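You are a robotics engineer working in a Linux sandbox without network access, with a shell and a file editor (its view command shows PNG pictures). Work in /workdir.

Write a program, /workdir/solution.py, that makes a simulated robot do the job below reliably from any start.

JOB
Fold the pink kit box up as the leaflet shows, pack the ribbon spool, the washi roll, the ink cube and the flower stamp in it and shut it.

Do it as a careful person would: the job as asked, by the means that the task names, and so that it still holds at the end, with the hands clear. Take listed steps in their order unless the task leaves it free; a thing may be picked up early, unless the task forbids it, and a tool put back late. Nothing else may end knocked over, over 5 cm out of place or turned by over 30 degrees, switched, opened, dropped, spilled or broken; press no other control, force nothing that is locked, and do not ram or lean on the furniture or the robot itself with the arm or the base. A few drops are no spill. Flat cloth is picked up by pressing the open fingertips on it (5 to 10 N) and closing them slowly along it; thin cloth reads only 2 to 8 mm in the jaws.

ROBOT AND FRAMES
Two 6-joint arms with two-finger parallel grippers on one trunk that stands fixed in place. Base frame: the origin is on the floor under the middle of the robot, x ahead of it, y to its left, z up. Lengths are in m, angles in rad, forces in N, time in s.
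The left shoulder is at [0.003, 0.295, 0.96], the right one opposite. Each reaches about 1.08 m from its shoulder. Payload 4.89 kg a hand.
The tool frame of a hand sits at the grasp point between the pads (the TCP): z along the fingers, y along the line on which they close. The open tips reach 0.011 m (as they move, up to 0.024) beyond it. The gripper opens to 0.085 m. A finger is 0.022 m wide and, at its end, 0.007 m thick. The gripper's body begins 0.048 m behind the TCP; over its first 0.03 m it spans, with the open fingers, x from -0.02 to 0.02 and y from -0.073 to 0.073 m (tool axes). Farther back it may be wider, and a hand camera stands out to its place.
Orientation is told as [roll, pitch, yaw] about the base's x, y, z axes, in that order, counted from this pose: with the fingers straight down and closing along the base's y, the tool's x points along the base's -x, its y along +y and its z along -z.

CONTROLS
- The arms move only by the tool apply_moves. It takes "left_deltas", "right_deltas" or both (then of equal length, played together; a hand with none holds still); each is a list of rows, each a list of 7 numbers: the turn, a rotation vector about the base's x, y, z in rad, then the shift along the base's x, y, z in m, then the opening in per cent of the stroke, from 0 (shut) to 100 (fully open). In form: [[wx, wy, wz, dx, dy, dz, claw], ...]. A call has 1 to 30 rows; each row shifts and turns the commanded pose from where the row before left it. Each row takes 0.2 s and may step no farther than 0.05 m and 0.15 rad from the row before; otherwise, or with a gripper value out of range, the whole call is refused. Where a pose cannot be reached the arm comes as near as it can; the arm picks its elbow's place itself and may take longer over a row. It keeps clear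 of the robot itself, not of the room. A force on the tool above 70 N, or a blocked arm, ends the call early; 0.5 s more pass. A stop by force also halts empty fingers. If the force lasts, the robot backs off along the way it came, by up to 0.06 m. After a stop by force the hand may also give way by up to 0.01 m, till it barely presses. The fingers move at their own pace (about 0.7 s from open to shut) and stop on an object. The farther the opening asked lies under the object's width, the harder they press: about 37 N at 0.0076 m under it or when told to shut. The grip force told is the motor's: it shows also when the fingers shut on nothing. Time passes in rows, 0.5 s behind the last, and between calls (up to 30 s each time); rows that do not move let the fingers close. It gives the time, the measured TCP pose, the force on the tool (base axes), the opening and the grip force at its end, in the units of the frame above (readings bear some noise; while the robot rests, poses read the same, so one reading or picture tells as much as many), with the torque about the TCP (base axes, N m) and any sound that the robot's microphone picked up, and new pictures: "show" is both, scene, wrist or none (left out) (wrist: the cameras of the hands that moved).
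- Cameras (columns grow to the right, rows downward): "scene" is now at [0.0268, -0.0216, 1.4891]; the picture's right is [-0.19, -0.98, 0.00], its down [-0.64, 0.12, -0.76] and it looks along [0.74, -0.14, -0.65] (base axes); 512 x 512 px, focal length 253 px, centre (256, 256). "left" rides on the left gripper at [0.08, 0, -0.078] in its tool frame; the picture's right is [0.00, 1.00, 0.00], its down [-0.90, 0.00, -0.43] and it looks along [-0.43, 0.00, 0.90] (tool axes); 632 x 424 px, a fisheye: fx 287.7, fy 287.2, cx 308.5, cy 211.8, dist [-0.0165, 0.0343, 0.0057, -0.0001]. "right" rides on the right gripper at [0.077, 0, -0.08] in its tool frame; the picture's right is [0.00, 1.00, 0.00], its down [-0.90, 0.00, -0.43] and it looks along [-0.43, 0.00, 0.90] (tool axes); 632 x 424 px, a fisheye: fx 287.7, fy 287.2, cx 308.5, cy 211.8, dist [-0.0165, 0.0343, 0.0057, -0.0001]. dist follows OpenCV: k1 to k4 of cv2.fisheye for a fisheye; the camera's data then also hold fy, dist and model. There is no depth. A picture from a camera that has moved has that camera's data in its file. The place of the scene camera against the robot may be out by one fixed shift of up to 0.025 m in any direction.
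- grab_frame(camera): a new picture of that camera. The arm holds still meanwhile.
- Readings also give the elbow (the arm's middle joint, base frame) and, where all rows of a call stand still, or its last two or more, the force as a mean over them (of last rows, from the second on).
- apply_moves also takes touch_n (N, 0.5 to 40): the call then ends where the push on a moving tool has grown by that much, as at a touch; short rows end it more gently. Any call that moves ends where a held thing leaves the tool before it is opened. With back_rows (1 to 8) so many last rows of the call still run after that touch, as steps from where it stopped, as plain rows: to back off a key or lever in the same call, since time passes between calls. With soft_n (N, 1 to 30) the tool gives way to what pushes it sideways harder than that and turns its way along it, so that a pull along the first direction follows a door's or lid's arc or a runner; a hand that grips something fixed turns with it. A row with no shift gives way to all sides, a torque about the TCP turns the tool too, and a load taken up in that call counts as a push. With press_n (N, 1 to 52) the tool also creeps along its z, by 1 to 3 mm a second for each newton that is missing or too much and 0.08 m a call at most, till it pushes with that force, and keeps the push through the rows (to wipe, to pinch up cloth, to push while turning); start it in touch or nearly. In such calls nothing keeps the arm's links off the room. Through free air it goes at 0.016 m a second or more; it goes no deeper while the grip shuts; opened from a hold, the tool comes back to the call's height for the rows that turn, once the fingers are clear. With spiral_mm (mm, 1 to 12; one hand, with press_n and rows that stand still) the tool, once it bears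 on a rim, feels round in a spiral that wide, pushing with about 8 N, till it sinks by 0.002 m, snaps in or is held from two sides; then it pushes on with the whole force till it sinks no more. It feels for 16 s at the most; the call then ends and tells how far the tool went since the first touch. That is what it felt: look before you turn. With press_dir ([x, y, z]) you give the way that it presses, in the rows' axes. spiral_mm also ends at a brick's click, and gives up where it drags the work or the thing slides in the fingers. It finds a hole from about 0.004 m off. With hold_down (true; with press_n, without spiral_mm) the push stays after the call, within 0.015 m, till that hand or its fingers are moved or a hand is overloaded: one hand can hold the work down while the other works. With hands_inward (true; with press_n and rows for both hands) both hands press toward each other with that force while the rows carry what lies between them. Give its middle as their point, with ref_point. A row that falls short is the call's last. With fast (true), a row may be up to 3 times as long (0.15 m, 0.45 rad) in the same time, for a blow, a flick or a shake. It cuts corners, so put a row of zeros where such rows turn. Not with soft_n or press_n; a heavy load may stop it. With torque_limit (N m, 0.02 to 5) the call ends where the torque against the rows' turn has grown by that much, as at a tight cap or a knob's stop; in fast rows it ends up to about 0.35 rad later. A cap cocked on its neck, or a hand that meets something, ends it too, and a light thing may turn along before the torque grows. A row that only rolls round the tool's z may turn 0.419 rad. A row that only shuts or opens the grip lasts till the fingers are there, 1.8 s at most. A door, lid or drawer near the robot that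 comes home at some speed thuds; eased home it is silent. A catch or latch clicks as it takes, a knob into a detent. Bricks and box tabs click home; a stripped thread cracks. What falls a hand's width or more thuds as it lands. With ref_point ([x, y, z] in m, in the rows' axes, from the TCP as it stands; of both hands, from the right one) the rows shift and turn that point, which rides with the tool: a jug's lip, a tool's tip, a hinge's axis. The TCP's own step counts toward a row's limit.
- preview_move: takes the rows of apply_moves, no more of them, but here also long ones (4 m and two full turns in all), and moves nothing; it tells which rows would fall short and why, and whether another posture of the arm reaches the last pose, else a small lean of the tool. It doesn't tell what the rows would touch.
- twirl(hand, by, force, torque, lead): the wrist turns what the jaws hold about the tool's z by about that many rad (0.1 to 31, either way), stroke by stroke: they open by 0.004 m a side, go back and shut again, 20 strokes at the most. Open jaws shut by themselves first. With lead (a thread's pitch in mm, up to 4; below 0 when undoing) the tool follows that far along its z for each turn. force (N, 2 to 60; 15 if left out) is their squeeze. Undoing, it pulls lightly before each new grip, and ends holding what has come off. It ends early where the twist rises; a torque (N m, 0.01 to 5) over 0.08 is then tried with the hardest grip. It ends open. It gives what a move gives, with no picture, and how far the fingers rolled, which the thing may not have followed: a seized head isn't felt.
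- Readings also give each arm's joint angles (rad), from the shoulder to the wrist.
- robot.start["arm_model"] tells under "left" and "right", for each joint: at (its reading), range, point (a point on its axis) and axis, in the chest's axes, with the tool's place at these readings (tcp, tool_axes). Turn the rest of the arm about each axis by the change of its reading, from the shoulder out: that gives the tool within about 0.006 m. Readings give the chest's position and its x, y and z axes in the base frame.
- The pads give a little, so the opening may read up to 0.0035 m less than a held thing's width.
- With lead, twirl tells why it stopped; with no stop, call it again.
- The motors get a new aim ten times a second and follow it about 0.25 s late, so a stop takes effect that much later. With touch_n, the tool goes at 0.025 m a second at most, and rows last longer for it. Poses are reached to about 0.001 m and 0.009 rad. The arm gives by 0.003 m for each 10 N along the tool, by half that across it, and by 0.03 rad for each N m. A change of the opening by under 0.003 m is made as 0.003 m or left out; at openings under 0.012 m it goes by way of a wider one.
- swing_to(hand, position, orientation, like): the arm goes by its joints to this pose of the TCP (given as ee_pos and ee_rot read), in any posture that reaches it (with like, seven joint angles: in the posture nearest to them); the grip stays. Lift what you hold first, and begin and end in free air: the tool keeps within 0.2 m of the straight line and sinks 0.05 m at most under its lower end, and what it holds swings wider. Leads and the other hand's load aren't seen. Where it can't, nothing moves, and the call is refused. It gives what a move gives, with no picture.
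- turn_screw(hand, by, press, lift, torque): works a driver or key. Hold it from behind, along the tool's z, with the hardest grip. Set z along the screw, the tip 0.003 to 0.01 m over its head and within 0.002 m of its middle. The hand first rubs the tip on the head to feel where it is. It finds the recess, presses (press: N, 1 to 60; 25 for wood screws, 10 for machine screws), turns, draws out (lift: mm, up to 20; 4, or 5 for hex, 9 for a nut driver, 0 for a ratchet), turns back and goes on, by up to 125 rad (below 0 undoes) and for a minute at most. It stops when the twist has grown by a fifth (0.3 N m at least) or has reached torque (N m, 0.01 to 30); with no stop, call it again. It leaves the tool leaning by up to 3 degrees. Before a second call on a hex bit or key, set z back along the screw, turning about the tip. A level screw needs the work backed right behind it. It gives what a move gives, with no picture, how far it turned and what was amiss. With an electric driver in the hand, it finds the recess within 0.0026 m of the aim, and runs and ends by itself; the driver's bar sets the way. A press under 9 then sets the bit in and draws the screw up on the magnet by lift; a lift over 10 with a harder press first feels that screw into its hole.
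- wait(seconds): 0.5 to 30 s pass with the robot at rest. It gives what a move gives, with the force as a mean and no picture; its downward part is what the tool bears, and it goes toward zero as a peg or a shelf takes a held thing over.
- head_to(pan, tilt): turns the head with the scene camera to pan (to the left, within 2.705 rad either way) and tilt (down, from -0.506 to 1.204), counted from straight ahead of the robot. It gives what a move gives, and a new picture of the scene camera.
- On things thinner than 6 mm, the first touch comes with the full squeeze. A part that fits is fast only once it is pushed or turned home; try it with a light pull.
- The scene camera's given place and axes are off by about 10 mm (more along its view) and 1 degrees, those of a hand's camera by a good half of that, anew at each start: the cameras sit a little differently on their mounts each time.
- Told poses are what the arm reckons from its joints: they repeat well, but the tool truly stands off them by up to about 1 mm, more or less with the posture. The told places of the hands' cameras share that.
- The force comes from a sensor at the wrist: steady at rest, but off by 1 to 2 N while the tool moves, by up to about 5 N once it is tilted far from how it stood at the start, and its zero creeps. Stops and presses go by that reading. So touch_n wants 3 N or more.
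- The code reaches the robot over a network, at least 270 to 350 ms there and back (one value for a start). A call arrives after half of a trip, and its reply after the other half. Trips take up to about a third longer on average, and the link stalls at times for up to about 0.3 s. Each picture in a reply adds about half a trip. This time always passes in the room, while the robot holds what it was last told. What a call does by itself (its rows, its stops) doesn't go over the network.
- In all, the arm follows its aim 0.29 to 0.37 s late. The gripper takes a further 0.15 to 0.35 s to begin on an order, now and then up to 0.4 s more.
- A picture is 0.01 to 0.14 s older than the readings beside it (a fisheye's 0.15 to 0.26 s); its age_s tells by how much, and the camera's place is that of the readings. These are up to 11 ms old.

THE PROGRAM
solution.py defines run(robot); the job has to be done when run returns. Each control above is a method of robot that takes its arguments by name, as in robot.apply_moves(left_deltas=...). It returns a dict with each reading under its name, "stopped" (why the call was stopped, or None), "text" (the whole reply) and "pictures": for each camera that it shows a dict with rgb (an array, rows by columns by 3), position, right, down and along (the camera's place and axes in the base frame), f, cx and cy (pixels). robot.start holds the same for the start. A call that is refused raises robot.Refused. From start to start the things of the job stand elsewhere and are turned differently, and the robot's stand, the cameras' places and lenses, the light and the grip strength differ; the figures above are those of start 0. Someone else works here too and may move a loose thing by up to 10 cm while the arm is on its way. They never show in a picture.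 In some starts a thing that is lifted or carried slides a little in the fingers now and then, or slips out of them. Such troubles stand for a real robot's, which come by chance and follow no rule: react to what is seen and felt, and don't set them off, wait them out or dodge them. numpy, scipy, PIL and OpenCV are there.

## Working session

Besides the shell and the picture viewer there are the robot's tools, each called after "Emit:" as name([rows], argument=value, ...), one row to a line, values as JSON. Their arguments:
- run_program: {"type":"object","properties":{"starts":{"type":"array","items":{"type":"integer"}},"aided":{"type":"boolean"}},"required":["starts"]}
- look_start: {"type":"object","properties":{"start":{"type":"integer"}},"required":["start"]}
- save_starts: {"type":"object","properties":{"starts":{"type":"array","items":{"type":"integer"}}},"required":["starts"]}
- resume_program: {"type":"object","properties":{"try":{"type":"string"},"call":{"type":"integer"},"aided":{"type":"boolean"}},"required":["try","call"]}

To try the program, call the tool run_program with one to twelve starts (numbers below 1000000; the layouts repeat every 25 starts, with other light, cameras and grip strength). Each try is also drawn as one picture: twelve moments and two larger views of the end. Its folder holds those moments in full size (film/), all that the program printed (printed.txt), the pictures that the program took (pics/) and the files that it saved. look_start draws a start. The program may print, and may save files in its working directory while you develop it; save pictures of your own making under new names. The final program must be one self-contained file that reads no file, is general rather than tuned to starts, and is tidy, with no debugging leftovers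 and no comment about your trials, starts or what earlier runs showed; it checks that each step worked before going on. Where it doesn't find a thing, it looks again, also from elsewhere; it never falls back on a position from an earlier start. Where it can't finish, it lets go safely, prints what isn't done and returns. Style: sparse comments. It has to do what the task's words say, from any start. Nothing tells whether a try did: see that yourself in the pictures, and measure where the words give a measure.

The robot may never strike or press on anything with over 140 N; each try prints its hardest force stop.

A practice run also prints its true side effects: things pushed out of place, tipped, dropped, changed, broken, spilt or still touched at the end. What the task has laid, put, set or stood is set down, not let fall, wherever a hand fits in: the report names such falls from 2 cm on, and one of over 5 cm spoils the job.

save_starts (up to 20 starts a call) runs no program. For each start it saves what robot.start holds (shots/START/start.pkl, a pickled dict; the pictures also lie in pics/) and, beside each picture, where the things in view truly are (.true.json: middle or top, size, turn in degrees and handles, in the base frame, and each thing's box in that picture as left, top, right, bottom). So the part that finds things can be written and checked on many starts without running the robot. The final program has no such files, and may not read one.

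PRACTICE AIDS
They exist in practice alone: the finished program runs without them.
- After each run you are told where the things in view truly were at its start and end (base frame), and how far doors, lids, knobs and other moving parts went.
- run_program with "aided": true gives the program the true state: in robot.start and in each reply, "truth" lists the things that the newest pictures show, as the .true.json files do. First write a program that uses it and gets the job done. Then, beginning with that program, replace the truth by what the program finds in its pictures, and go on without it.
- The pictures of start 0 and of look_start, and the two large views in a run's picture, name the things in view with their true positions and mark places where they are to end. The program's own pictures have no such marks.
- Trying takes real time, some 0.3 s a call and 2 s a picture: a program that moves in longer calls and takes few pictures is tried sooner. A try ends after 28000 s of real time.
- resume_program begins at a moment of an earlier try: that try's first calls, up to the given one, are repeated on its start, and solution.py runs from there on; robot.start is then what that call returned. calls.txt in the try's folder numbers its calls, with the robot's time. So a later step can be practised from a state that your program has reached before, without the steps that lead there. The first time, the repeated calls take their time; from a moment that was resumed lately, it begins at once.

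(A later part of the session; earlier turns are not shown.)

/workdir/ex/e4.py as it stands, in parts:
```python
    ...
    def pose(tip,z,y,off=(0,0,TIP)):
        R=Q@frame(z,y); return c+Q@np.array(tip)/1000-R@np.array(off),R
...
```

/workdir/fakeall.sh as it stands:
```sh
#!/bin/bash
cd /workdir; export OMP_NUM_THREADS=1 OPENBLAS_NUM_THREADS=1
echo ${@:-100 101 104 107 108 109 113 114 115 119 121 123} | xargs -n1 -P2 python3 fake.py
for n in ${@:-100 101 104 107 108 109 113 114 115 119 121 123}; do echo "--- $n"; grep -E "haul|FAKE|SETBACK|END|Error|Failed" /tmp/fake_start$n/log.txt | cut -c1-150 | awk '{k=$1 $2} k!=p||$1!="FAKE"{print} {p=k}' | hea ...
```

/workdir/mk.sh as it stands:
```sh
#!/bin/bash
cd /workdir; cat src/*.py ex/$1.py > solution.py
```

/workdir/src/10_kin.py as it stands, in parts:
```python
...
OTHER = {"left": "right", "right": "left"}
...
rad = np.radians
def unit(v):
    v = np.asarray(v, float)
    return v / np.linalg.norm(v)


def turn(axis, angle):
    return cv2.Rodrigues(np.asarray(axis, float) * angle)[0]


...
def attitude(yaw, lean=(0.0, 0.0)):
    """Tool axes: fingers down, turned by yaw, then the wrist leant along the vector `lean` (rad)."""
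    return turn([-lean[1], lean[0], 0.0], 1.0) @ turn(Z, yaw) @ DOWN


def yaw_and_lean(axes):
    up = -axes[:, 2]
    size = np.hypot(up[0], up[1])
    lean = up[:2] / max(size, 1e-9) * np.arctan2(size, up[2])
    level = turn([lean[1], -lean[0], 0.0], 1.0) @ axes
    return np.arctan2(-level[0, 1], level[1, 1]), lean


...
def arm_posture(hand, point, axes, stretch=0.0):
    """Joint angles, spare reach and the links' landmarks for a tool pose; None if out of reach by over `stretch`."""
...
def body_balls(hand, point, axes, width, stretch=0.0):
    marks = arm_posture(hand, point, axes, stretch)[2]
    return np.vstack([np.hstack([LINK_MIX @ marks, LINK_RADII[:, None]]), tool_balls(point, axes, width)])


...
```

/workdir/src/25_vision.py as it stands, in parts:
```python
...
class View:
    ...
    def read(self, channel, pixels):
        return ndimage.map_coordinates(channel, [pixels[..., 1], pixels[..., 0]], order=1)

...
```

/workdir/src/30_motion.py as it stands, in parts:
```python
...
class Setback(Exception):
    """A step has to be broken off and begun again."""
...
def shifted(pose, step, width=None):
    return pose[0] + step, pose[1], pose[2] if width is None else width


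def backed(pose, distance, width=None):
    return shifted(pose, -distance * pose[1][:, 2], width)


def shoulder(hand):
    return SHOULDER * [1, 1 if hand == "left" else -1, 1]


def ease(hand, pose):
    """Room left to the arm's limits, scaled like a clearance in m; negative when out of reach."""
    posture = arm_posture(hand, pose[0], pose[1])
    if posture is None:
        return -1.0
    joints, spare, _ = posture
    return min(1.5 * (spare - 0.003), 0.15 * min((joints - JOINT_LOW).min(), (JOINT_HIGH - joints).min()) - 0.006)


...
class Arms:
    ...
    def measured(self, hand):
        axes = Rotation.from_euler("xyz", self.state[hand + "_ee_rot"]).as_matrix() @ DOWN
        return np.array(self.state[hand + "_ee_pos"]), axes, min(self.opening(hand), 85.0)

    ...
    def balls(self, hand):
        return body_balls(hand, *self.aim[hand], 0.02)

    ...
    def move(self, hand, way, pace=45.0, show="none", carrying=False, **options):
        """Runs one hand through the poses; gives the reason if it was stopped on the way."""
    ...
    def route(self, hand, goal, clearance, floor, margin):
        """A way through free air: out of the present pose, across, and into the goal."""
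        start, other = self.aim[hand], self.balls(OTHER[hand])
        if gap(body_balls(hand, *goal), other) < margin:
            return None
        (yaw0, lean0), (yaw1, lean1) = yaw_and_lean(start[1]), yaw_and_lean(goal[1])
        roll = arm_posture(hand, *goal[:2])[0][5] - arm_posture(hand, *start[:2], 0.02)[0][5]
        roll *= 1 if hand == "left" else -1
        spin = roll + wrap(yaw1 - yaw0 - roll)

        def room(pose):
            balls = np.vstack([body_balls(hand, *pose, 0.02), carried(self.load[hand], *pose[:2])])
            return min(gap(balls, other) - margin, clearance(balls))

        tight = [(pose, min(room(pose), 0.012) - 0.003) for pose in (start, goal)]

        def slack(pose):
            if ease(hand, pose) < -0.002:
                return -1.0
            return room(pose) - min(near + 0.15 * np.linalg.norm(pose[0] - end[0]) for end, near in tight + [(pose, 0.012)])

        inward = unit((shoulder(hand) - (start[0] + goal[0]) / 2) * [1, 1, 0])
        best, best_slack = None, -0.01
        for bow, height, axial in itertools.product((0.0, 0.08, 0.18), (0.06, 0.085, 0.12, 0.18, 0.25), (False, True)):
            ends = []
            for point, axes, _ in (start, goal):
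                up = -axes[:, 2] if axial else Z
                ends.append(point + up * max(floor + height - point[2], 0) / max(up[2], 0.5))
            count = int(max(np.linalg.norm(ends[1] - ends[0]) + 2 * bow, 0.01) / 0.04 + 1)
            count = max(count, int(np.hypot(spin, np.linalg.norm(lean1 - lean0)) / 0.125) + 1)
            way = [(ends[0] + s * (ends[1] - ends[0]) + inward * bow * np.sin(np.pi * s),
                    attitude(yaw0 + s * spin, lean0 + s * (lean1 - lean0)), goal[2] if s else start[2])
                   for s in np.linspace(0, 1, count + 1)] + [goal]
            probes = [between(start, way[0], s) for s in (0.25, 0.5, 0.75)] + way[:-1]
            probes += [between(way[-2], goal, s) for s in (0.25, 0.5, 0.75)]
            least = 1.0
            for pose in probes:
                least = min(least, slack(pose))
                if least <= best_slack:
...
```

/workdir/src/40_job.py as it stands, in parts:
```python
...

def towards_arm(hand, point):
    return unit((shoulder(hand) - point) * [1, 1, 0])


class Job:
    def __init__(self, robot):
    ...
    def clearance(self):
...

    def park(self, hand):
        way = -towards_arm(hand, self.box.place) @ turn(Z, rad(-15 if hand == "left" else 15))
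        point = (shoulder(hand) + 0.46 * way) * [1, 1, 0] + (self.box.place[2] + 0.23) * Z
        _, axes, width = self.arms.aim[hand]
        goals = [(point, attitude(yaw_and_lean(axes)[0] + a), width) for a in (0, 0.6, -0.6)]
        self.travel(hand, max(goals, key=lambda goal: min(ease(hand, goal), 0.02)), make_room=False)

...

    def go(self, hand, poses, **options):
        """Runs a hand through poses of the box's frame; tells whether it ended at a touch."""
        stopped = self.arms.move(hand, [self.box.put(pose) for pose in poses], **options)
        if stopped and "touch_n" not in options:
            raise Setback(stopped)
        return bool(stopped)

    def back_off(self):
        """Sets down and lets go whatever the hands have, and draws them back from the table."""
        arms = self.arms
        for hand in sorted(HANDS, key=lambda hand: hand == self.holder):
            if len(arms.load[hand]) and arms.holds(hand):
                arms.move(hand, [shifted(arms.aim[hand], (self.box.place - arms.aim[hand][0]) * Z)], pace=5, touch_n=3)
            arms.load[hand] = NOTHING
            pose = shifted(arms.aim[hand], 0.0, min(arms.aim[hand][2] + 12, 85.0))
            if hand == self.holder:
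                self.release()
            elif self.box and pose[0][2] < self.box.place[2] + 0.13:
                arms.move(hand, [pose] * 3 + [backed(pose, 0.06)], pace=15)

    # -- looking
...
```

```bash
cd /workdir && python3 - <<'EOF'
s=open('src/30_motion.py').read()
s=s.replace("body_balls(hand, *self.aim[hand], 0.02)","body_balls(hand, *self.aim[hand], np.inf)").replace("arm_posture(hand, *start[:2], 0.02)","arm_posture(hand, *start[:2], np.inf)").replace("body_balls(hand, *pose, 0.02)","body_balls(hand, *pose, np.inf)")
s=s.replace("""        inward = unit((shoulder(hand) - (start[0] + goal[0]) / 2) * [1, 1, 0])
""","""        inward, aside = towards_arm(hand, (start[0] + goal[0]) / 2), Y * np.sign(shoulder(hand)[1])
        bows = (0 * inward, 0.08 * inward, 0.18 * inward, 0.1 * aside)
""").replace("itertools.product((0.0, 0.08, 0.18), (0.06","itertools.product(bows, (0.06").replace("+ 2 * bow, 0.01)","+ 2 * np.linalg.norm(bow), 0.01)").replace("+ inward * bow * np.sin","+ bow * np.sin")
s=s.replace('''def ease(hand, pose):''','''def towards_arm(hand, point):
    return unit((shoulder(hand) - point) * [1, 1, 0])


def ease(hand, pose):''')
open('src/30_motion.py','w').write(s)
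s=open('src/40_job.py').read()
s=s.replace('''def towards_arm(hand, point):
    return unit((shoulder(hand) - point) * [1, 1, 0])


''','')
a=s.index("    def park(self, hand):"); b=s.index("    def go(self")
s=s[:a]+'''    def cross(self, hand, goal, margin):
        """Takes a hand through free air to the goal; tells whether there was a way."""
        way = self.arms.route(hand, goal, self.clearance(), self.box.place[2], margin)
        if way:
            stopped = self.arms.move(hand, way)
            self.arms.aim[hand] = self.arms.measured(hand)[:2] + (goal[2],)
            if stopped:
                raise Setback(stopped)
        return bool(way)

    def park(self, hand):
        way = -towards_arm(hand, self.box.place) @ turn(Z, rad(-15 if hand == "left" else 15))
        point = (shoulder(hand) + 0.46 * way) * [1, 1, 0] + (self.box.place[2] + 0.23) * Z
        _, axes, width = self.arms.aim[hand]
        goals = [(point, attitude(yaw_and_lean(axes)[0] + a), width) for a in (0, 0.6, -0.6)]
        goal = max(goals, key=lambda goal: min(ease(hand, goal), 0.02))
        return np.linalg.norm(point - self.arms.aim[hand][0]) < 0.03 or self.cross(hand, goal, 0.0)

    def travel(self, hand, goal):
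        """Like cross, but parks the hands that stand in the way."""
        if self.cross(hand, goal, 0.0 if self.holder else 0.025):
            return
        for idle in (OTHER[hand], hand, OTHER[hand]):
            if idle != self.holder and self.park(idle) and self.cross(hand, goal, 0.0):
                return
        raise Setback(f"no free way for the {hand} hand")

'''+s[b:]
s=s.replace("""                arms.move(hand, [pose] * 3 + [backed(pose, 0.06)], pace=15)
""","""                exits = [backed(pose, 0.06), shifted(pose, 0.05 * Z), shifted(pose, 0.05 * Z + 0.02 * towards_arm(hand, pose[0]))]
                arms.move(hand, [pose] * 3 + [max(exits, key=lambda exit: min(ease(hand, exit), 0.0))], pace=15)
""")
open('src/40_job.py','w').write(s)
EOF
./mk.sh dbg; sed -i 's/haul|FAKE/haul|ROUTE_|pack [a-z]* [a-z]* (left|right)|FAKE/' fakeall.sh; time ./fakeall.sh
```

```text
--- 100
haul 588 goals 1 trials 9 of 9 ('left', array([ 0.723, -0.001,  0.74 ]), -25, 15)
== t505 pack the goods left 0.02 None
pack ribbon spool right 0.52 0.0 [-25. -22.  23.]
== t544 pack the goods left 0.02 None
pack washi roll right 3.67 0.2 [-25.  26.  19.]
== t584 pack the goods left 0.02 None
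pack ink cube right 0.0 0.0 [ 28. -23.  23.]
== t625 pack the goods left 0.02 None
pack flower stamp right 0.0 0.0 [28. 24. 23.]
END t712 calls 275 cpu 27 left 0 | 
--- 101
haul 713 goals 1 trials 8 of 8 ('left', array([0.676, 0.002, 0.74 ]), -25, 57)
== t504 pack the goods left 0.02 None
pack ribbon spool right 1.05 -0.2 [-25. -22.  23.]
== t550 pack the goods left 0.02 None
pack washi roll right 5.24 0.4 [-25.  26.  19.]
== t597 pack the goods left 0.02 None
pack ink cube right 1.57 0.0 [ 28. -23.  23.]
== t632 pack the goods left 0.02 None
pack flower stamp right 0.0 0.0 [28. 24. 23.]
END t719 calls 275 cpu 27 left 0 | 
--- 104
haul 584 goals 1 trials 9 of 9 ('left', array([0.69 , 0.257, 0.74 ]), 20, 73)
SETBACK no free way for the right hand
== t508 pack the goods left 0.02 None
pack ribbon spool left 5.24 0.4 [-25. -22.  23.]
== t541 pack the goods left 0.02 None
pack washi roll right 3.67 -0.2 [-25.  26.  19.]
== t581 pack the goods left 0.02 None
pack ink cube left 1.57 -0.2 [ 28. -23.  23.]
== t611 pack the goods left 0.02 None
pack flower stamp left 0.0 0.0 [28. 24. 23.]
END t689 calls 266 cpu 26 left 0 | 
--- 107
haul 430 goals 81 trials 3 of 8 ('left', array([0.532, 0.421, 0.74 ]), -110, -133)
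haul 766 goals 48 trials 5 of 5 ('left', array([0.638, 0.315, 0.74 ]), 33, 143)
== t522 pack the goods left 0.02 None
pack ribbon spool left 4.71 0.0 [-25. -22.  23.]
== t553 pack the goods left 0.02 None
pack washi roll left 4.71 0.0 [-25.  26.  19.]
== t579 pack the goods left 0.02 None
pack ink cube left 1.57 0.0 [ 28. -23.  23.]
== t608 pack the goods left 0.02 None
pack flower stamp left 0.0 0.0 [28. 24. 23.]
END t684 calls 267 cpu 40 left 0 | 
--- 108
haul 295 goals 3 trials 13 of 13 ('left', array([0.674, 0.009, 0.74 ]), -156, 13)
== t470 pack the goods left 0.02 None
pack ribbon spool right 1.57 -0.2 [-25. -22.  23.]
== t509 pack the goods left 0.02 None
pack washi roll right 2.09 -0.2 [-25.  26.  19.]
== t544 pack the goods left 0.02 None
pack ink cube right 1.57 0.0 [ 28. -23.  23.]
== t581 pack the goods left 0.02 None
pack flower stamp right 3.14 0.0 [28. 24. 23.]
END t666 calls 264 cpu 30 left 0 | 
--- 109
== t454 pack the goods left 0.02 None
pack ribbon spool right 4.71 0.2 [-25. -22.  23.]
== t492 pack the goods left 0.02 None
pack washi roll right 4.71 0.2 [-25.  26.  19.]
== t526 pack the goods left 0.02 None
pack ink cube right 4.71 0.0 [ 28. -23.  23.]
== t560 pack the goods left 0.02 None
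pack flower stamp right 3.14 0.0 [28. 24. 23.]
END t646 calls 256 cpu 23 left 0 | 
--- 113
haul 740 goals 2 trials 9 of 9 ('left', array([ 0.744, -0.015,  0.74 ]), -168, -32)
== t471 pack the goods left 0.02 None
pack ribbon spool right 1.57 0.0 [-25. -22.  23.]
== t513 pack the goods left 0.02 None
pack washi roll right 4.71 0.0 [-25.  26.  19.]
== t556 pack the goods left 0.02 None
pack ink cube right 4.71 -0.2 [ 28. -23.  23.]
== t593 pack the goods left 0.02 None
pack flower stamp right 4.71 -0.4 [28. 24. 23.]
END t680 calls 264 cpu 26 left 0 | 
--- 114
haul 405 goals 1 trials 13 of 13 ('left', array([ 0.743, -0.004,  0.74 ]), -13, -16)
== t469 pack the goods left 0.02 None
pack ribbon spool right 5.76 0.0 [-25. -22.  23.]
== t505 pack the goods left 0.02 None
pack washi roll right 5.76 0.0 [-25.  26.  19.]
== t539 pack the goods left 0.02 None
pack ink cube right 0.0 0.0 [ 28. -23.  23.]
== t573 pack the goods left 0.02 None
pack flower stamp right 0.0 0.0 [28. 24. 23.]
END t657 calls 262 cpu 27 left 0 | 
--- 115
haul 701 goals 1 trials 8 of 8 ('left', array([0.695, 0.004, 0.74 ]), -168, 85)
== t521 pack the goods left 0.02 None
pack ribbon spool right 1.57 -0.2 [-25. -22.  23.]
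== t559 pack the goods left 0.02 None
pack washi roll right 1.57 -0.2 [-25.  26.  19.]
== t595 pack the goods left 0.02 None
pack ink cube right 1.57 0.0 [ 28. -23.  23.]
== t631 pack the goods left 0.02 None
pack flower stamp right 3.14 0.0 [28. 24. 23.]
END t718 calls 277 cpu 28 left 0 | 
--- 119
haul 819 goals 1 trials 5 of 5 ('left', array([ 0.723, -0.004,  0.74 ]), -1, 27)
== t483 pack the goods left 0.02 None
pack ribbon spool right 2.09 0.0 [-25. -22.  23.]
== t519 pack the goods left 0.02 None
pack washi roll right 2.09 0.0 [-25.  26.  19.]
== t554 pack the goods left 0.02 None
pack ink cube right 1.57 0.0 [ 28. -23.  23.]
== t588 pack the goods left 0.02 None
pack flower stamp right 0.0 0.0 [28. 24. 23.]
END t678 calls 264 cpu 25 left 0 | 
--- 121
haul 423 goals 1 trials 9 of 9 ('left', array([ 0.675, -0.007,  0.74 ]), -25, 35)
== t497 pack the goods left 0.02 None
pack ribbon spool right 0.52 0.0 [-25. -22.  23.]
== t541 pack the goods left 0.02 None
pack washi roll right 3.67 0.0 [-25.  26.  19.]
== t578 pack the goods left 0.02 None
pack ink cube right 1.57 0.0 [ 28. -23.  23.]
== t614 pack the goods left 0.02 None
pack flower stamp right 0.0 0.0 [28. 24. 23.]
END t699 calls 271 cpu 28 left 0 | 
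--- 123
haul 703 goals 1 trials 13 of 13 ('left', array([ 0.745, -0.012,  0.74 ]), -13, -43)
== t472 pack the goods left 0.02 None
pack ribbon spool right 0.0 0.0 [-25. -22.  23.]
== t511 pack the goods left 0.02 None
pack washi roll right 3.67 0.4 [-25.  26.  19.]
== t558 pack the goods left 0.02 None
pack ink cube right 0.0 0.0 [ 28. -23.  23.]
== t592 pack the goods left 0.02 None
pack flower stamp right 3.14 0.2 [28. 24. 23.]
END t680 calls 265 cpu 27 left 0 | 
real	3m2.102s
user	5m31.032s
sys	0m4.051s
```

```bash
cd /workdir && sed -i 's/|pack \[a-z\]\* \[a-z\]\* (left|right)//' fakeall.sh && ./mk.sh dbg
```

```text
(no output)
```

Emit:
run_program(starts=[209,214,200,204], aided=true)

```text
start 209: the program ran to its end; ended at 650 s after 219 calls; force stops 0; side effects: none; picture: runs/025_start209/film.png
truly, at the start (base frame, m): pink kit box middle [0.721, -0.096, 0.741], turned -16.0 degrees; ribbon spool middle [0.916, -0.493, 0.754], turned 177.0 degrees; pink kit box inside top [0.721, -0.095, 0.743], turned -16.0 degrees; washi roll middle [0.841, -0.486, 0.752], turned 177.0 degrees; ink cube middle [0.925, -0.407, 0.754], turned 172.0 degrees; flower stamp middle [0.851, -0.4, 0.754], turned 172.0 degrees; pink kit box left side middle [0.619, -0.068, 0.741], turned to -0.0 degrees (shut 90.0, open 0.0); pink kit box left back ear middle [0.643, 0.019, 0.741], turned to 0.0 degrees (shut 90.0, open 0.0); pink kit box left front ear middle [0.594, -0.157, 0.741], turned to -0.0 degrees (shut 90.0, open 0.0); pink kit box back wall middle [0.745, -0.009, 0.741], turned to -0.0 degrees (shut 90.0, open 0.0); pink kit box left lid wing middle [0.677, 0.102, 0.741], turned to 0.0 degrees (shut 90.0, open 0.0); pink kit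 box front wall middle [0.697, -0.184, 0.741], turned to -0.0 degrees (shut 90.0, open 0.0); pink kit box lid middle [0.768, 0.074, 0.741], turned to -0.0 degrees (shut 90.0, open 0.0); pink kit box wall top middle [0.689, -0.21, 0.741], turned to -0.0 degrees (shut 90.0, open 0.0); pink kit box inner wall middle [0.682, -0.236, 0.741], turned to 0.0 degrees (shut 90.0, open 0.0); pink kit box right side middle [0.823, -0.125, 0.741], turned to -0.0 degrees (shut 90.0, open 0.0)
truly, at the end (base frame, m): pink kit box middle [0.7, -0.172, 0.741], turned -17.0 degrees; ribbon spool middle [0.916, -0.493, 0.754], turned 177.0 degrees; pink kit box inside top [0.7, -0.17, 0.743], turned -17.0 degrees; washi roll middle [0.841, -0.486, 0.752], turned 177.0 degrees; ink cube middle [0.925, -0.407, 0.754], turned 172.0 degrees; flower stamp middle [0.851, -0.4, 0.754], turned 172.0 degrees; pink kit box wall top middle [0.682, -0.233, 0.79], turned to 90.0 degrees (shut 90.0, open 0.0); pink kit box front wall middle [0.681, -0.236, 0.766], turned to 89.4 degrees (shut 90.0, open 0.0); pink kit box inner wall middle [0.683, -0.229, 0.766], turned to 89.2 degrees (shut 90.0, open 0.0); pink kit box left side middle [0.621, -0.149, 0.766], turned to 89.2 degrees (shut 90.0, open 0.0); pink kit box left back ear middle [0.666, -0.094, 0.766], turned to 86.6 degrees (shut 90.0, open 0.0); pink kit box left lid wing middle [0.659, -0.038, 0.841], turned to 89.2 degrees (shut 90.0, open 0.0); pink kit box right side middle [0.778, -0.195, 0.766], turned to 89.2 degrees (shut 90.0, open 0.0); pink kit box lid flap middle [0.743, -0.029, 0.897], turned to 73.6 degrees (shut 90.0, open 0.0); pink kit box back wall middle [0.724, -0.092, 0.759], turned to 46.9 degrees (shut 90.0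, open 0.0); pink kit box right back ear middle [0.771, -0.126, 0.766], turned to 86.4 degrees (shut 90.0, open 0.0)
truly, parts that move: pink kit box left side turns from 90 (shut) to 0 (open) degrees: -0 at the start, -0 to 141.3 on the way, 89.2 at the end; pink kit box left back ear turns from 90 (shut) to 0 (open) degrees: 0 at the start, -14.1 to 147.7 on the way, 86.6 at the end; pink kit box left front ear turns from 90 (shut) to 0 (open) degrees: -0 at the start, -14.1 to 148.9 on the way, 89.6 at the end; pink kit box back wall turns from 90 (shut) to 0 (open) degrees: -0 at the start, -5.3 to 55.2 on the way, 46.9 at the end; pink kit box left lid wing turns from 90 (shut) to 0 (open) degrees: 0 at the start, 0 to 154.4 on the way, 89.2 at the end; pink kit box front wall turns from 90 (shut) to 0 (open) degrees: -0 at the start, -1.2 to 90.5 on the way, 89.4 at the end; pink kit box lid turns from 90 (shut) to 0 (open) degrees: -0 at the start, -0.2 to 27.2 on the way, 12.3 at the end; pink kit box wall top turns from 90 (shut) to 0 (open) degrees: -0 at the start, -0.3 to 97.1 on the way, 90 at the end
Stopped: the box cannot be made out in the pictures. Not done: raise the back wall; pack the goods; tuck the flap in and shut the lid.

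start 214: the program ran to its end; ended at 647 s after 232 calls; force stops 0; side effects: none; picture: runs/025_start214/film.png
truly, at the start (base frame, m): pink kit box middle [0.814, -0.035, 0.741], turned 4.0 degrees; ribbon spool middle [0.747, -0.372, 0.754], turned 115.0 degrees; pink kit box inside top [0.814, -0.034, 0.743], turned 4.0 degrees; washi roll middle [0.718, -0.302, 0.752], turned 115.0 degrees; ink cube middle [0.826, -0.339, 0.754], turned 110.0 degrees; flower stamp middle [0.798, -0.27, 0.754], turned 110.0 degrees; pink kit box left back ear middle [0.702, 0.047, 0.741], turned to 0.0 degrees (shut 90.0, open 0.0); pink kit box left lid wing middle [0.706, 0.136, 0.741], turned to 0.0 degrees (shut 90.0, open 0.0); pink kit box left side middle [0.709, -0.043, 0.741], turned to -0.0 degrees (shut 90.0, open 0.0); pink kit box lid middle [0.801, 0.141, 0.741], turned to -0.0 degrees (shut 90.0, open 0.0); pink kit box back wall middle [0.807, 0.055, 0.741], turned to -0.0 degrees (shut 90.0, open 0.0); pink kit box left front ear middle [0.716, -0.135, 0.741], turned to -0.0 degrees (shut 90.0, open 0.0); pink kit box lid flap middle [0.795, 0.221, 0.741], turned to 0.0 degrees (shut 90.0, open 0.0); goods tray middle [0.772, -0.32, 0.746], turned 113.0 degrees; pink kit box front wall middle [0.821, -0.126, 0.741], turned to -0.0 degrees (shut 90.0, open 0.0); pink kit box right lid wing middle [0.896, 0.15, 0.741], turned to 0.0 degrees (shut 90.0, open 0.0)
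truly, at the end (base frame, m): pink kit box middle [0.723, -0.078, 0.741], turned -13.0 degrees; ribbon spool middle [0.747, -0.372, 0.754], turned 115.0 degrees; pink kit box inside top [0.724, -0.077, 0.743], turned -13.0 degrees; washi roll middle [0.718, -0.302, 0.752], turned 115.0 degrees; ink cube middle [0.826, -0.339, 0.754], turned 110.0 degrees; flower stamp middle [0.798, -0.27, 0.754], turned 110.0 degrees; pink kit box wall top middle [0.709, -0.14, 0.79], turned to 89.9 degrees (shut 90.0, open 0.0); pink kit box left lid wing middle [0.675, 0.054, 0.841], turned to 89.8 degrees (shut 90.0, open 0.0); pink kit box front wall middle [0.708, -0.143, 0.766], turned to 89.4 degrees (shut 90.0, open 0.0); pink kit box inner wall middle [0.71, -0.136, 0.766], turned to 89.3 degrees (shut 90.0, open 0.0); pink kit box left side middle [0.644, -0.06, 0.766], turned to 89.2 degrees (shut 90.0, open 0.0); pink kit box lid flap middle [0.757, 0.066, 0.896], turned to 76.8 degrees (shut 90.0, open 0.0); goods tray middle [0.772, -0.32, 0.746], turned 113.0 degrees; pink kit box lid middle [0.753, 0.049, 0.829], turned to 12.3 degrees (shut 90.0, open 0.0); pink kit box left back ear middle [0.685, -0.002, 0.766], turned to 86.0 degrees (shut 90.0, open 0.0); pink kit box right side middle [0.803, -0.097, 0.766], turned to 89.2 degrees (shut 90.0, open 0.0)
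truly, parts that move: pink kit box left back ear turns from 90 (shut) to 0 (open) degrees: 0 at the start, -6.9 to 146 on the way, 86 at the end; pink kit box left lid wing turns from 90 (shut) to 0 (open) degrees: 0 at the start, 0 to 156.2 on the way, 89.8 at the end; pink kit box left side turns from 90 (shut) to 0 (open) degrees: -0 at the start, -0 to 137.9 on the way, 89.2 at the end; pink kit box lid turns from 90 (shut) to 0 (open) degrees: -0 at the start, -0.2 to 27.1 on the way, 12.3 at the end; pink kit box back wall turns from 90 (shut) to 0 (open) degrees: -0 at the start, -0.3 to 57 on the way, 46.7 at the end; pink kit box left front ear turns from 90 (shut) to 0 (open) degrees: -0 at the start, -6.9 to 151.2 on the way, 89.6 at the end; pink kit box lid flap turns from 90 (shut) to 0 (open) degrees: 0 at the start, 0 to 132.5 on the way, 76.8 at the end; pink kit box front wall turns from 90 (shut) to 0 (open) degrees: -0 at the start, -2 to 90.5 on the way, 89.4 at the end
Stopped: the box cannot be made out in the pictures. Not done: raise the back wall; pack the goods; tuck the flap in and shut the lid.

start 200: the program ran to its end; ended at 1079 s after 395 calls; force stops 0; side effects: none; picture: runs/025_start200/film.png
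truly, at the start (base frame, m): pink kit box middle [0.78, -0.091, 0.741], turned -40.0 degrees; ribbon spool middle [0.92, -0.47, 0.754], turned -133.0 degrees; pink kit box inside top [0.781, -0.09, 0.743], turned -40.0 degrees; washi roll middle [0.866, -0.523, 0.752], turned -133.0 degrees; ink cube middle [0.86, -0.409, 0.754], turned -138.0 degrees; flower stamp middle [0.807, -0.46, 0.754], turned -138.0 degrees; pink kit box left front ear middle [0.64, -0.095, 0.741], turned to -0.0 degrees (shut 90.0, open 0.0); pink kit box left side middle [0.698, -0.024, 0.741], turned to -0.0 degrees (shut 90.0, open 0.0); pink kit box front wall middle [0.722, -0.161, 0.741], turned to -0.0 degrees (shut 90.0, open 0.0); pink kit box wall top middle [0.705, -0.182, 0.741], turned to -0.0 degrees (shut 90.0, open 0.0); pink kit box inner wall middle [0.687, -0.203, 0.741], turned to 0.0 degrees (shut 90.0, open 0.0); pink kit box left back ear middle [0.756, 0.045, 0.741], turned to 0.0 degrees (shut 90.0, open 0.0); goods tray middle [0.863, -0.466, 0.746], turned -136.0 degrees; pink kit box back wall middle [0.838, -0.021, 0.741], turned to -0.0 degrees (shut 90.0, open 0.0); pink kit box right front ear middle [0.802, -0.23, 0.741], turned to -0.0 degrees (shut 90.0, open 0.0); pink kit box left lid wing middle [0.821, 0.107, 0.741], turned to 0.0 degrees (shut 90.0, open 0.0)
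truly, at the end (base frame, m): pink kit box inside top [0.695, -0.069, 0.743], turned -24.0 degrees; pink kit box wall top middle [0.669, -0.128, 0.79], turned to 90.3 degrees (shut 90.0, open 0.0); pink kit box front wall middle [0.667, -0.131, 0.766], turned to 89.4 degrees (shut 90.0, open 0.0); pink kit box inner wall middle [0.67, -0.125, 0.766], turned to 88.8 degrees (shut 90.0, open 0.0); pink kit box lid flap middle [0.672, -0.121, 0.77], turned to 87.0 degrees (shut 90.0, open 0.0); pink kit box left side middle [0.62, -0.037, 0.766], turned to 89.5 degrees (shut 90.0, open 0.0); pink kit box left lid wing middle [0.625, -0.035, 0.772], turned to 89.1 degrees (shut 90.0, open 0.0); pink kit box lid middle [0.697, -0.064, 0.79], turned to 92.6 degrees (shut 90.0, open 0.0); pink kit box right lid wing middle [0.767, -0.098, 0.772], turned to 87.7 degrees (shut 90.0, open 0.0); pink kit box right side middle [0.769, -0.103, 0.766], turned to 89.5 degrees (shut 90.0, open 0.0); pink kit box back wall middle [0.722, -0.008, 0.766], turned to 87.3 degrees (shut 90.0, open 0.0)
truly, parts that move: pink kit box left front ear turns from 90 (shut) to 0 (open) degrees: -0 at the start, -10 to 149.3 on the way, 89.6 at the end; pink kit box left side turns from 90 (shut) to 0 (open) degrees: -0 at the start, -0 to 139.3 on the way, 89.5 at the end; pink kit box front wall turns from 90 (shut) to 0 (open) degrees: -0 at the start, -1.5 to 90.6 on the way, 89.4 at the end; pink kit box wall top turns from 90 (shut) to 0 (open) degrees: -0 at the start, -0.3 to 97.7 on the way, 90.3 at the end; pink kit box inner wall turns from 90 (shut) to 0 (open) degrees: 0 at the start, 0 to 109.3 on the way, 88.8 at the end; pink kit box left back ear turns from 90 (shut) to 0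 (open) degrees: 0 at the start, -10 to 147.6 on the way, 89.4 at the end; pink kit box back wall turns from 90 (shut) to 0 (open) degrees: -0 at the start, -1.8 to 90.5 on the way, 87.3 at the end; pink kit box right front ear turns from 90 (shut) to 0 (open) degrees: -0 at the start, -7.1 to 146.9 on the way, 89.6 at the end

start 204: the program ran to its end; ended at 688 s after 234 calls; force stops 0; side effects: none; picture: runs/025_start204/film.png
truly, at the start (base frame, m): pink kit box middle [0.754, 0.279, 0.742], turned -53.0 degrees; ribbon spool middle [0.984, 0.021, 0.754], turned -150.0 degrees; pink kit box inside top [0.756, 0.28, 0.743], turned -53.0 degrees; washi roll middle [0.916, -0.013, 0.752], turned -150.0 degrees; ink cube middle [0.945, 0.098, 0.754], turned -156.0 degrees; flower stamp middle [0.879, 0.064, 0.754], turned -156.0 degrees; pink kit box left side middle [0.69, 0.363, 0.742], turned to -0.0 degrees (shut 90.0, open 0.0); pink kit box left back ear middle [0.762, 0.417, 0.742], turned to 0.0 degrees (shut 90.0, open 0.0); pink kit box left front ear middle [0.617, 0.307, 0.742], turned to -0.0 degrees (shut 90.0, open 0.0); pink kit box back wall middle [0.826, 0.334, 0.742], turned to 0.1 degrees (shut 90.0, open 0.0); pink kit box left lid wing middle [0.839, 0.463, 0.742], turned to -0.0 degrees (shut 90.0, open 0.0); pink kit box front wall middle [0.682, 0.224, 0.742], turned to -0.0 degrees (shut 90.0, open 0.0); pink kit box wall top middle [0.66, 0.207, 0.742], turned to -0.0 degrees (shut 90.0, open 0.0); pink kit box lid middle [0.894, 0.386, 0.742], turned to 0.3 degrees (shut 90.0, open 0.0); door middle [0.616, -0.617, 0.999], turned to 0.0 degrees (shut 0.0, open 100.0); pink kit box inner wall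 middle [0.639, 0.191, 0.742], turned to 0.0 degrees (shut 90.0, open 0.0)
truly, at the end (base frame, m): pink kit box middle [0.723, 0.23, 0.741], turned 33.0 degrees; ribbon spool middle [0.984, 0.021, 0.754], turned -150.0 degrees; pink kit box inside top [0.722, 0.231, 0.743], turned 33.0 degrees; washi roll middle [0.916, -0.013, 0.752], turned -150.0 degrees; ink cube middle [0.945, 0.098, 0.754], turned -156.0 degrees; flower stamp middle [0.879, 0.064, 0.754], turned -156.0 degrees; pink kit box lid flap middle [0.643, 0.356, 0.896], turned to 74.1 degrees (shut 90.0, open 0.0); pink kit box left lid wing middle [0.595, 0.287, 0.841], turned to 90.2 degrees (shut 90.0, open 0.0); pink kit box lid middle [0.652, 0.34, 0.829], turned to 12.0 degrees (shut 90.0, open 0.0); pink kit box right lid wing middle [0.725, 0.37, 0.841], turned to 89.0 degrees (shut 90.0, open 0.0); pink kit box back wall middle [0.678, 0.3, 0.759], turned to 47.0 degrees (shut 90.0, open 0.0); pink kit box left back ear middle [0.642, 0.255, 0.766], turned to 86.2 degrees (shut 90.0, open 0.0); pink kit box right back ear middle [0.734, 0.314, 0.766], turned to 86.2 degrees (shut 90.0, open 0.0); pink kit box left side middle [0.654, 0.186, 0.766], turned to 89.4 degrees (shut 90.0, open 0.0); muslin middle [0.529, 0.743, 0.76], its own corners [[0.459, 0.688, 0.746], [0.498, 0.685, 0.741], [0.627, 0.756, 0.742], [0.483, 0.805, 0.741]], 25% lying open; pink kit box right side middle [0.792, 0.274, 0.766], turned to 89.4 degrees (shut 90.0, open 0.0)
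truly, parts that move: pink kit box left side turns from 90 (shut) to 0 (open) degrees: -0 at the start, -0 to 140.6 on the way, 89.4 at the end; pink kit box left back ear turns from 90 (shut) to 0 (open) degrees: 0 at the start, -12.6 to 148.1 on the way, 86.2 at the end; pink kit box left front ear turns from 90 (shut) to 0 (open) degrees: -0 at the start, -12.6 to 150.3 on the way, 89.6 at the end; pink kit box back wall turns from 90 (shut) to 0 (open) degrees: 0.1 at the start, -0.5 to 54.6 on the way, 47 at the end; pink kit box left lid wing turns from 90 (shut) to 0 (open) degrees: -0 at the start, -0 to 155.9 on the way, 90.2 at the end; pink kit box front wall turns from 90 (shut) to 0 (open) degrees: -0 at the start, -0.1 to 89.9 on the way, 89.4 at the end; pink kit box wall top turns from 90 (shut) to 0 (open) degrees: -0 at the start, -0 to 97.2 on the way, 91.9 at the end; pink kit box lid turns from 90 (shut) to 0 (open) degrees: 0.3 at the start, -0.1 to 26.5 on the way, 12 at the end
Stopped: the box cannot be made out in the pictures. Not done: raise the back wall; pack the goods; tuck the flap in and shut the lid.
```

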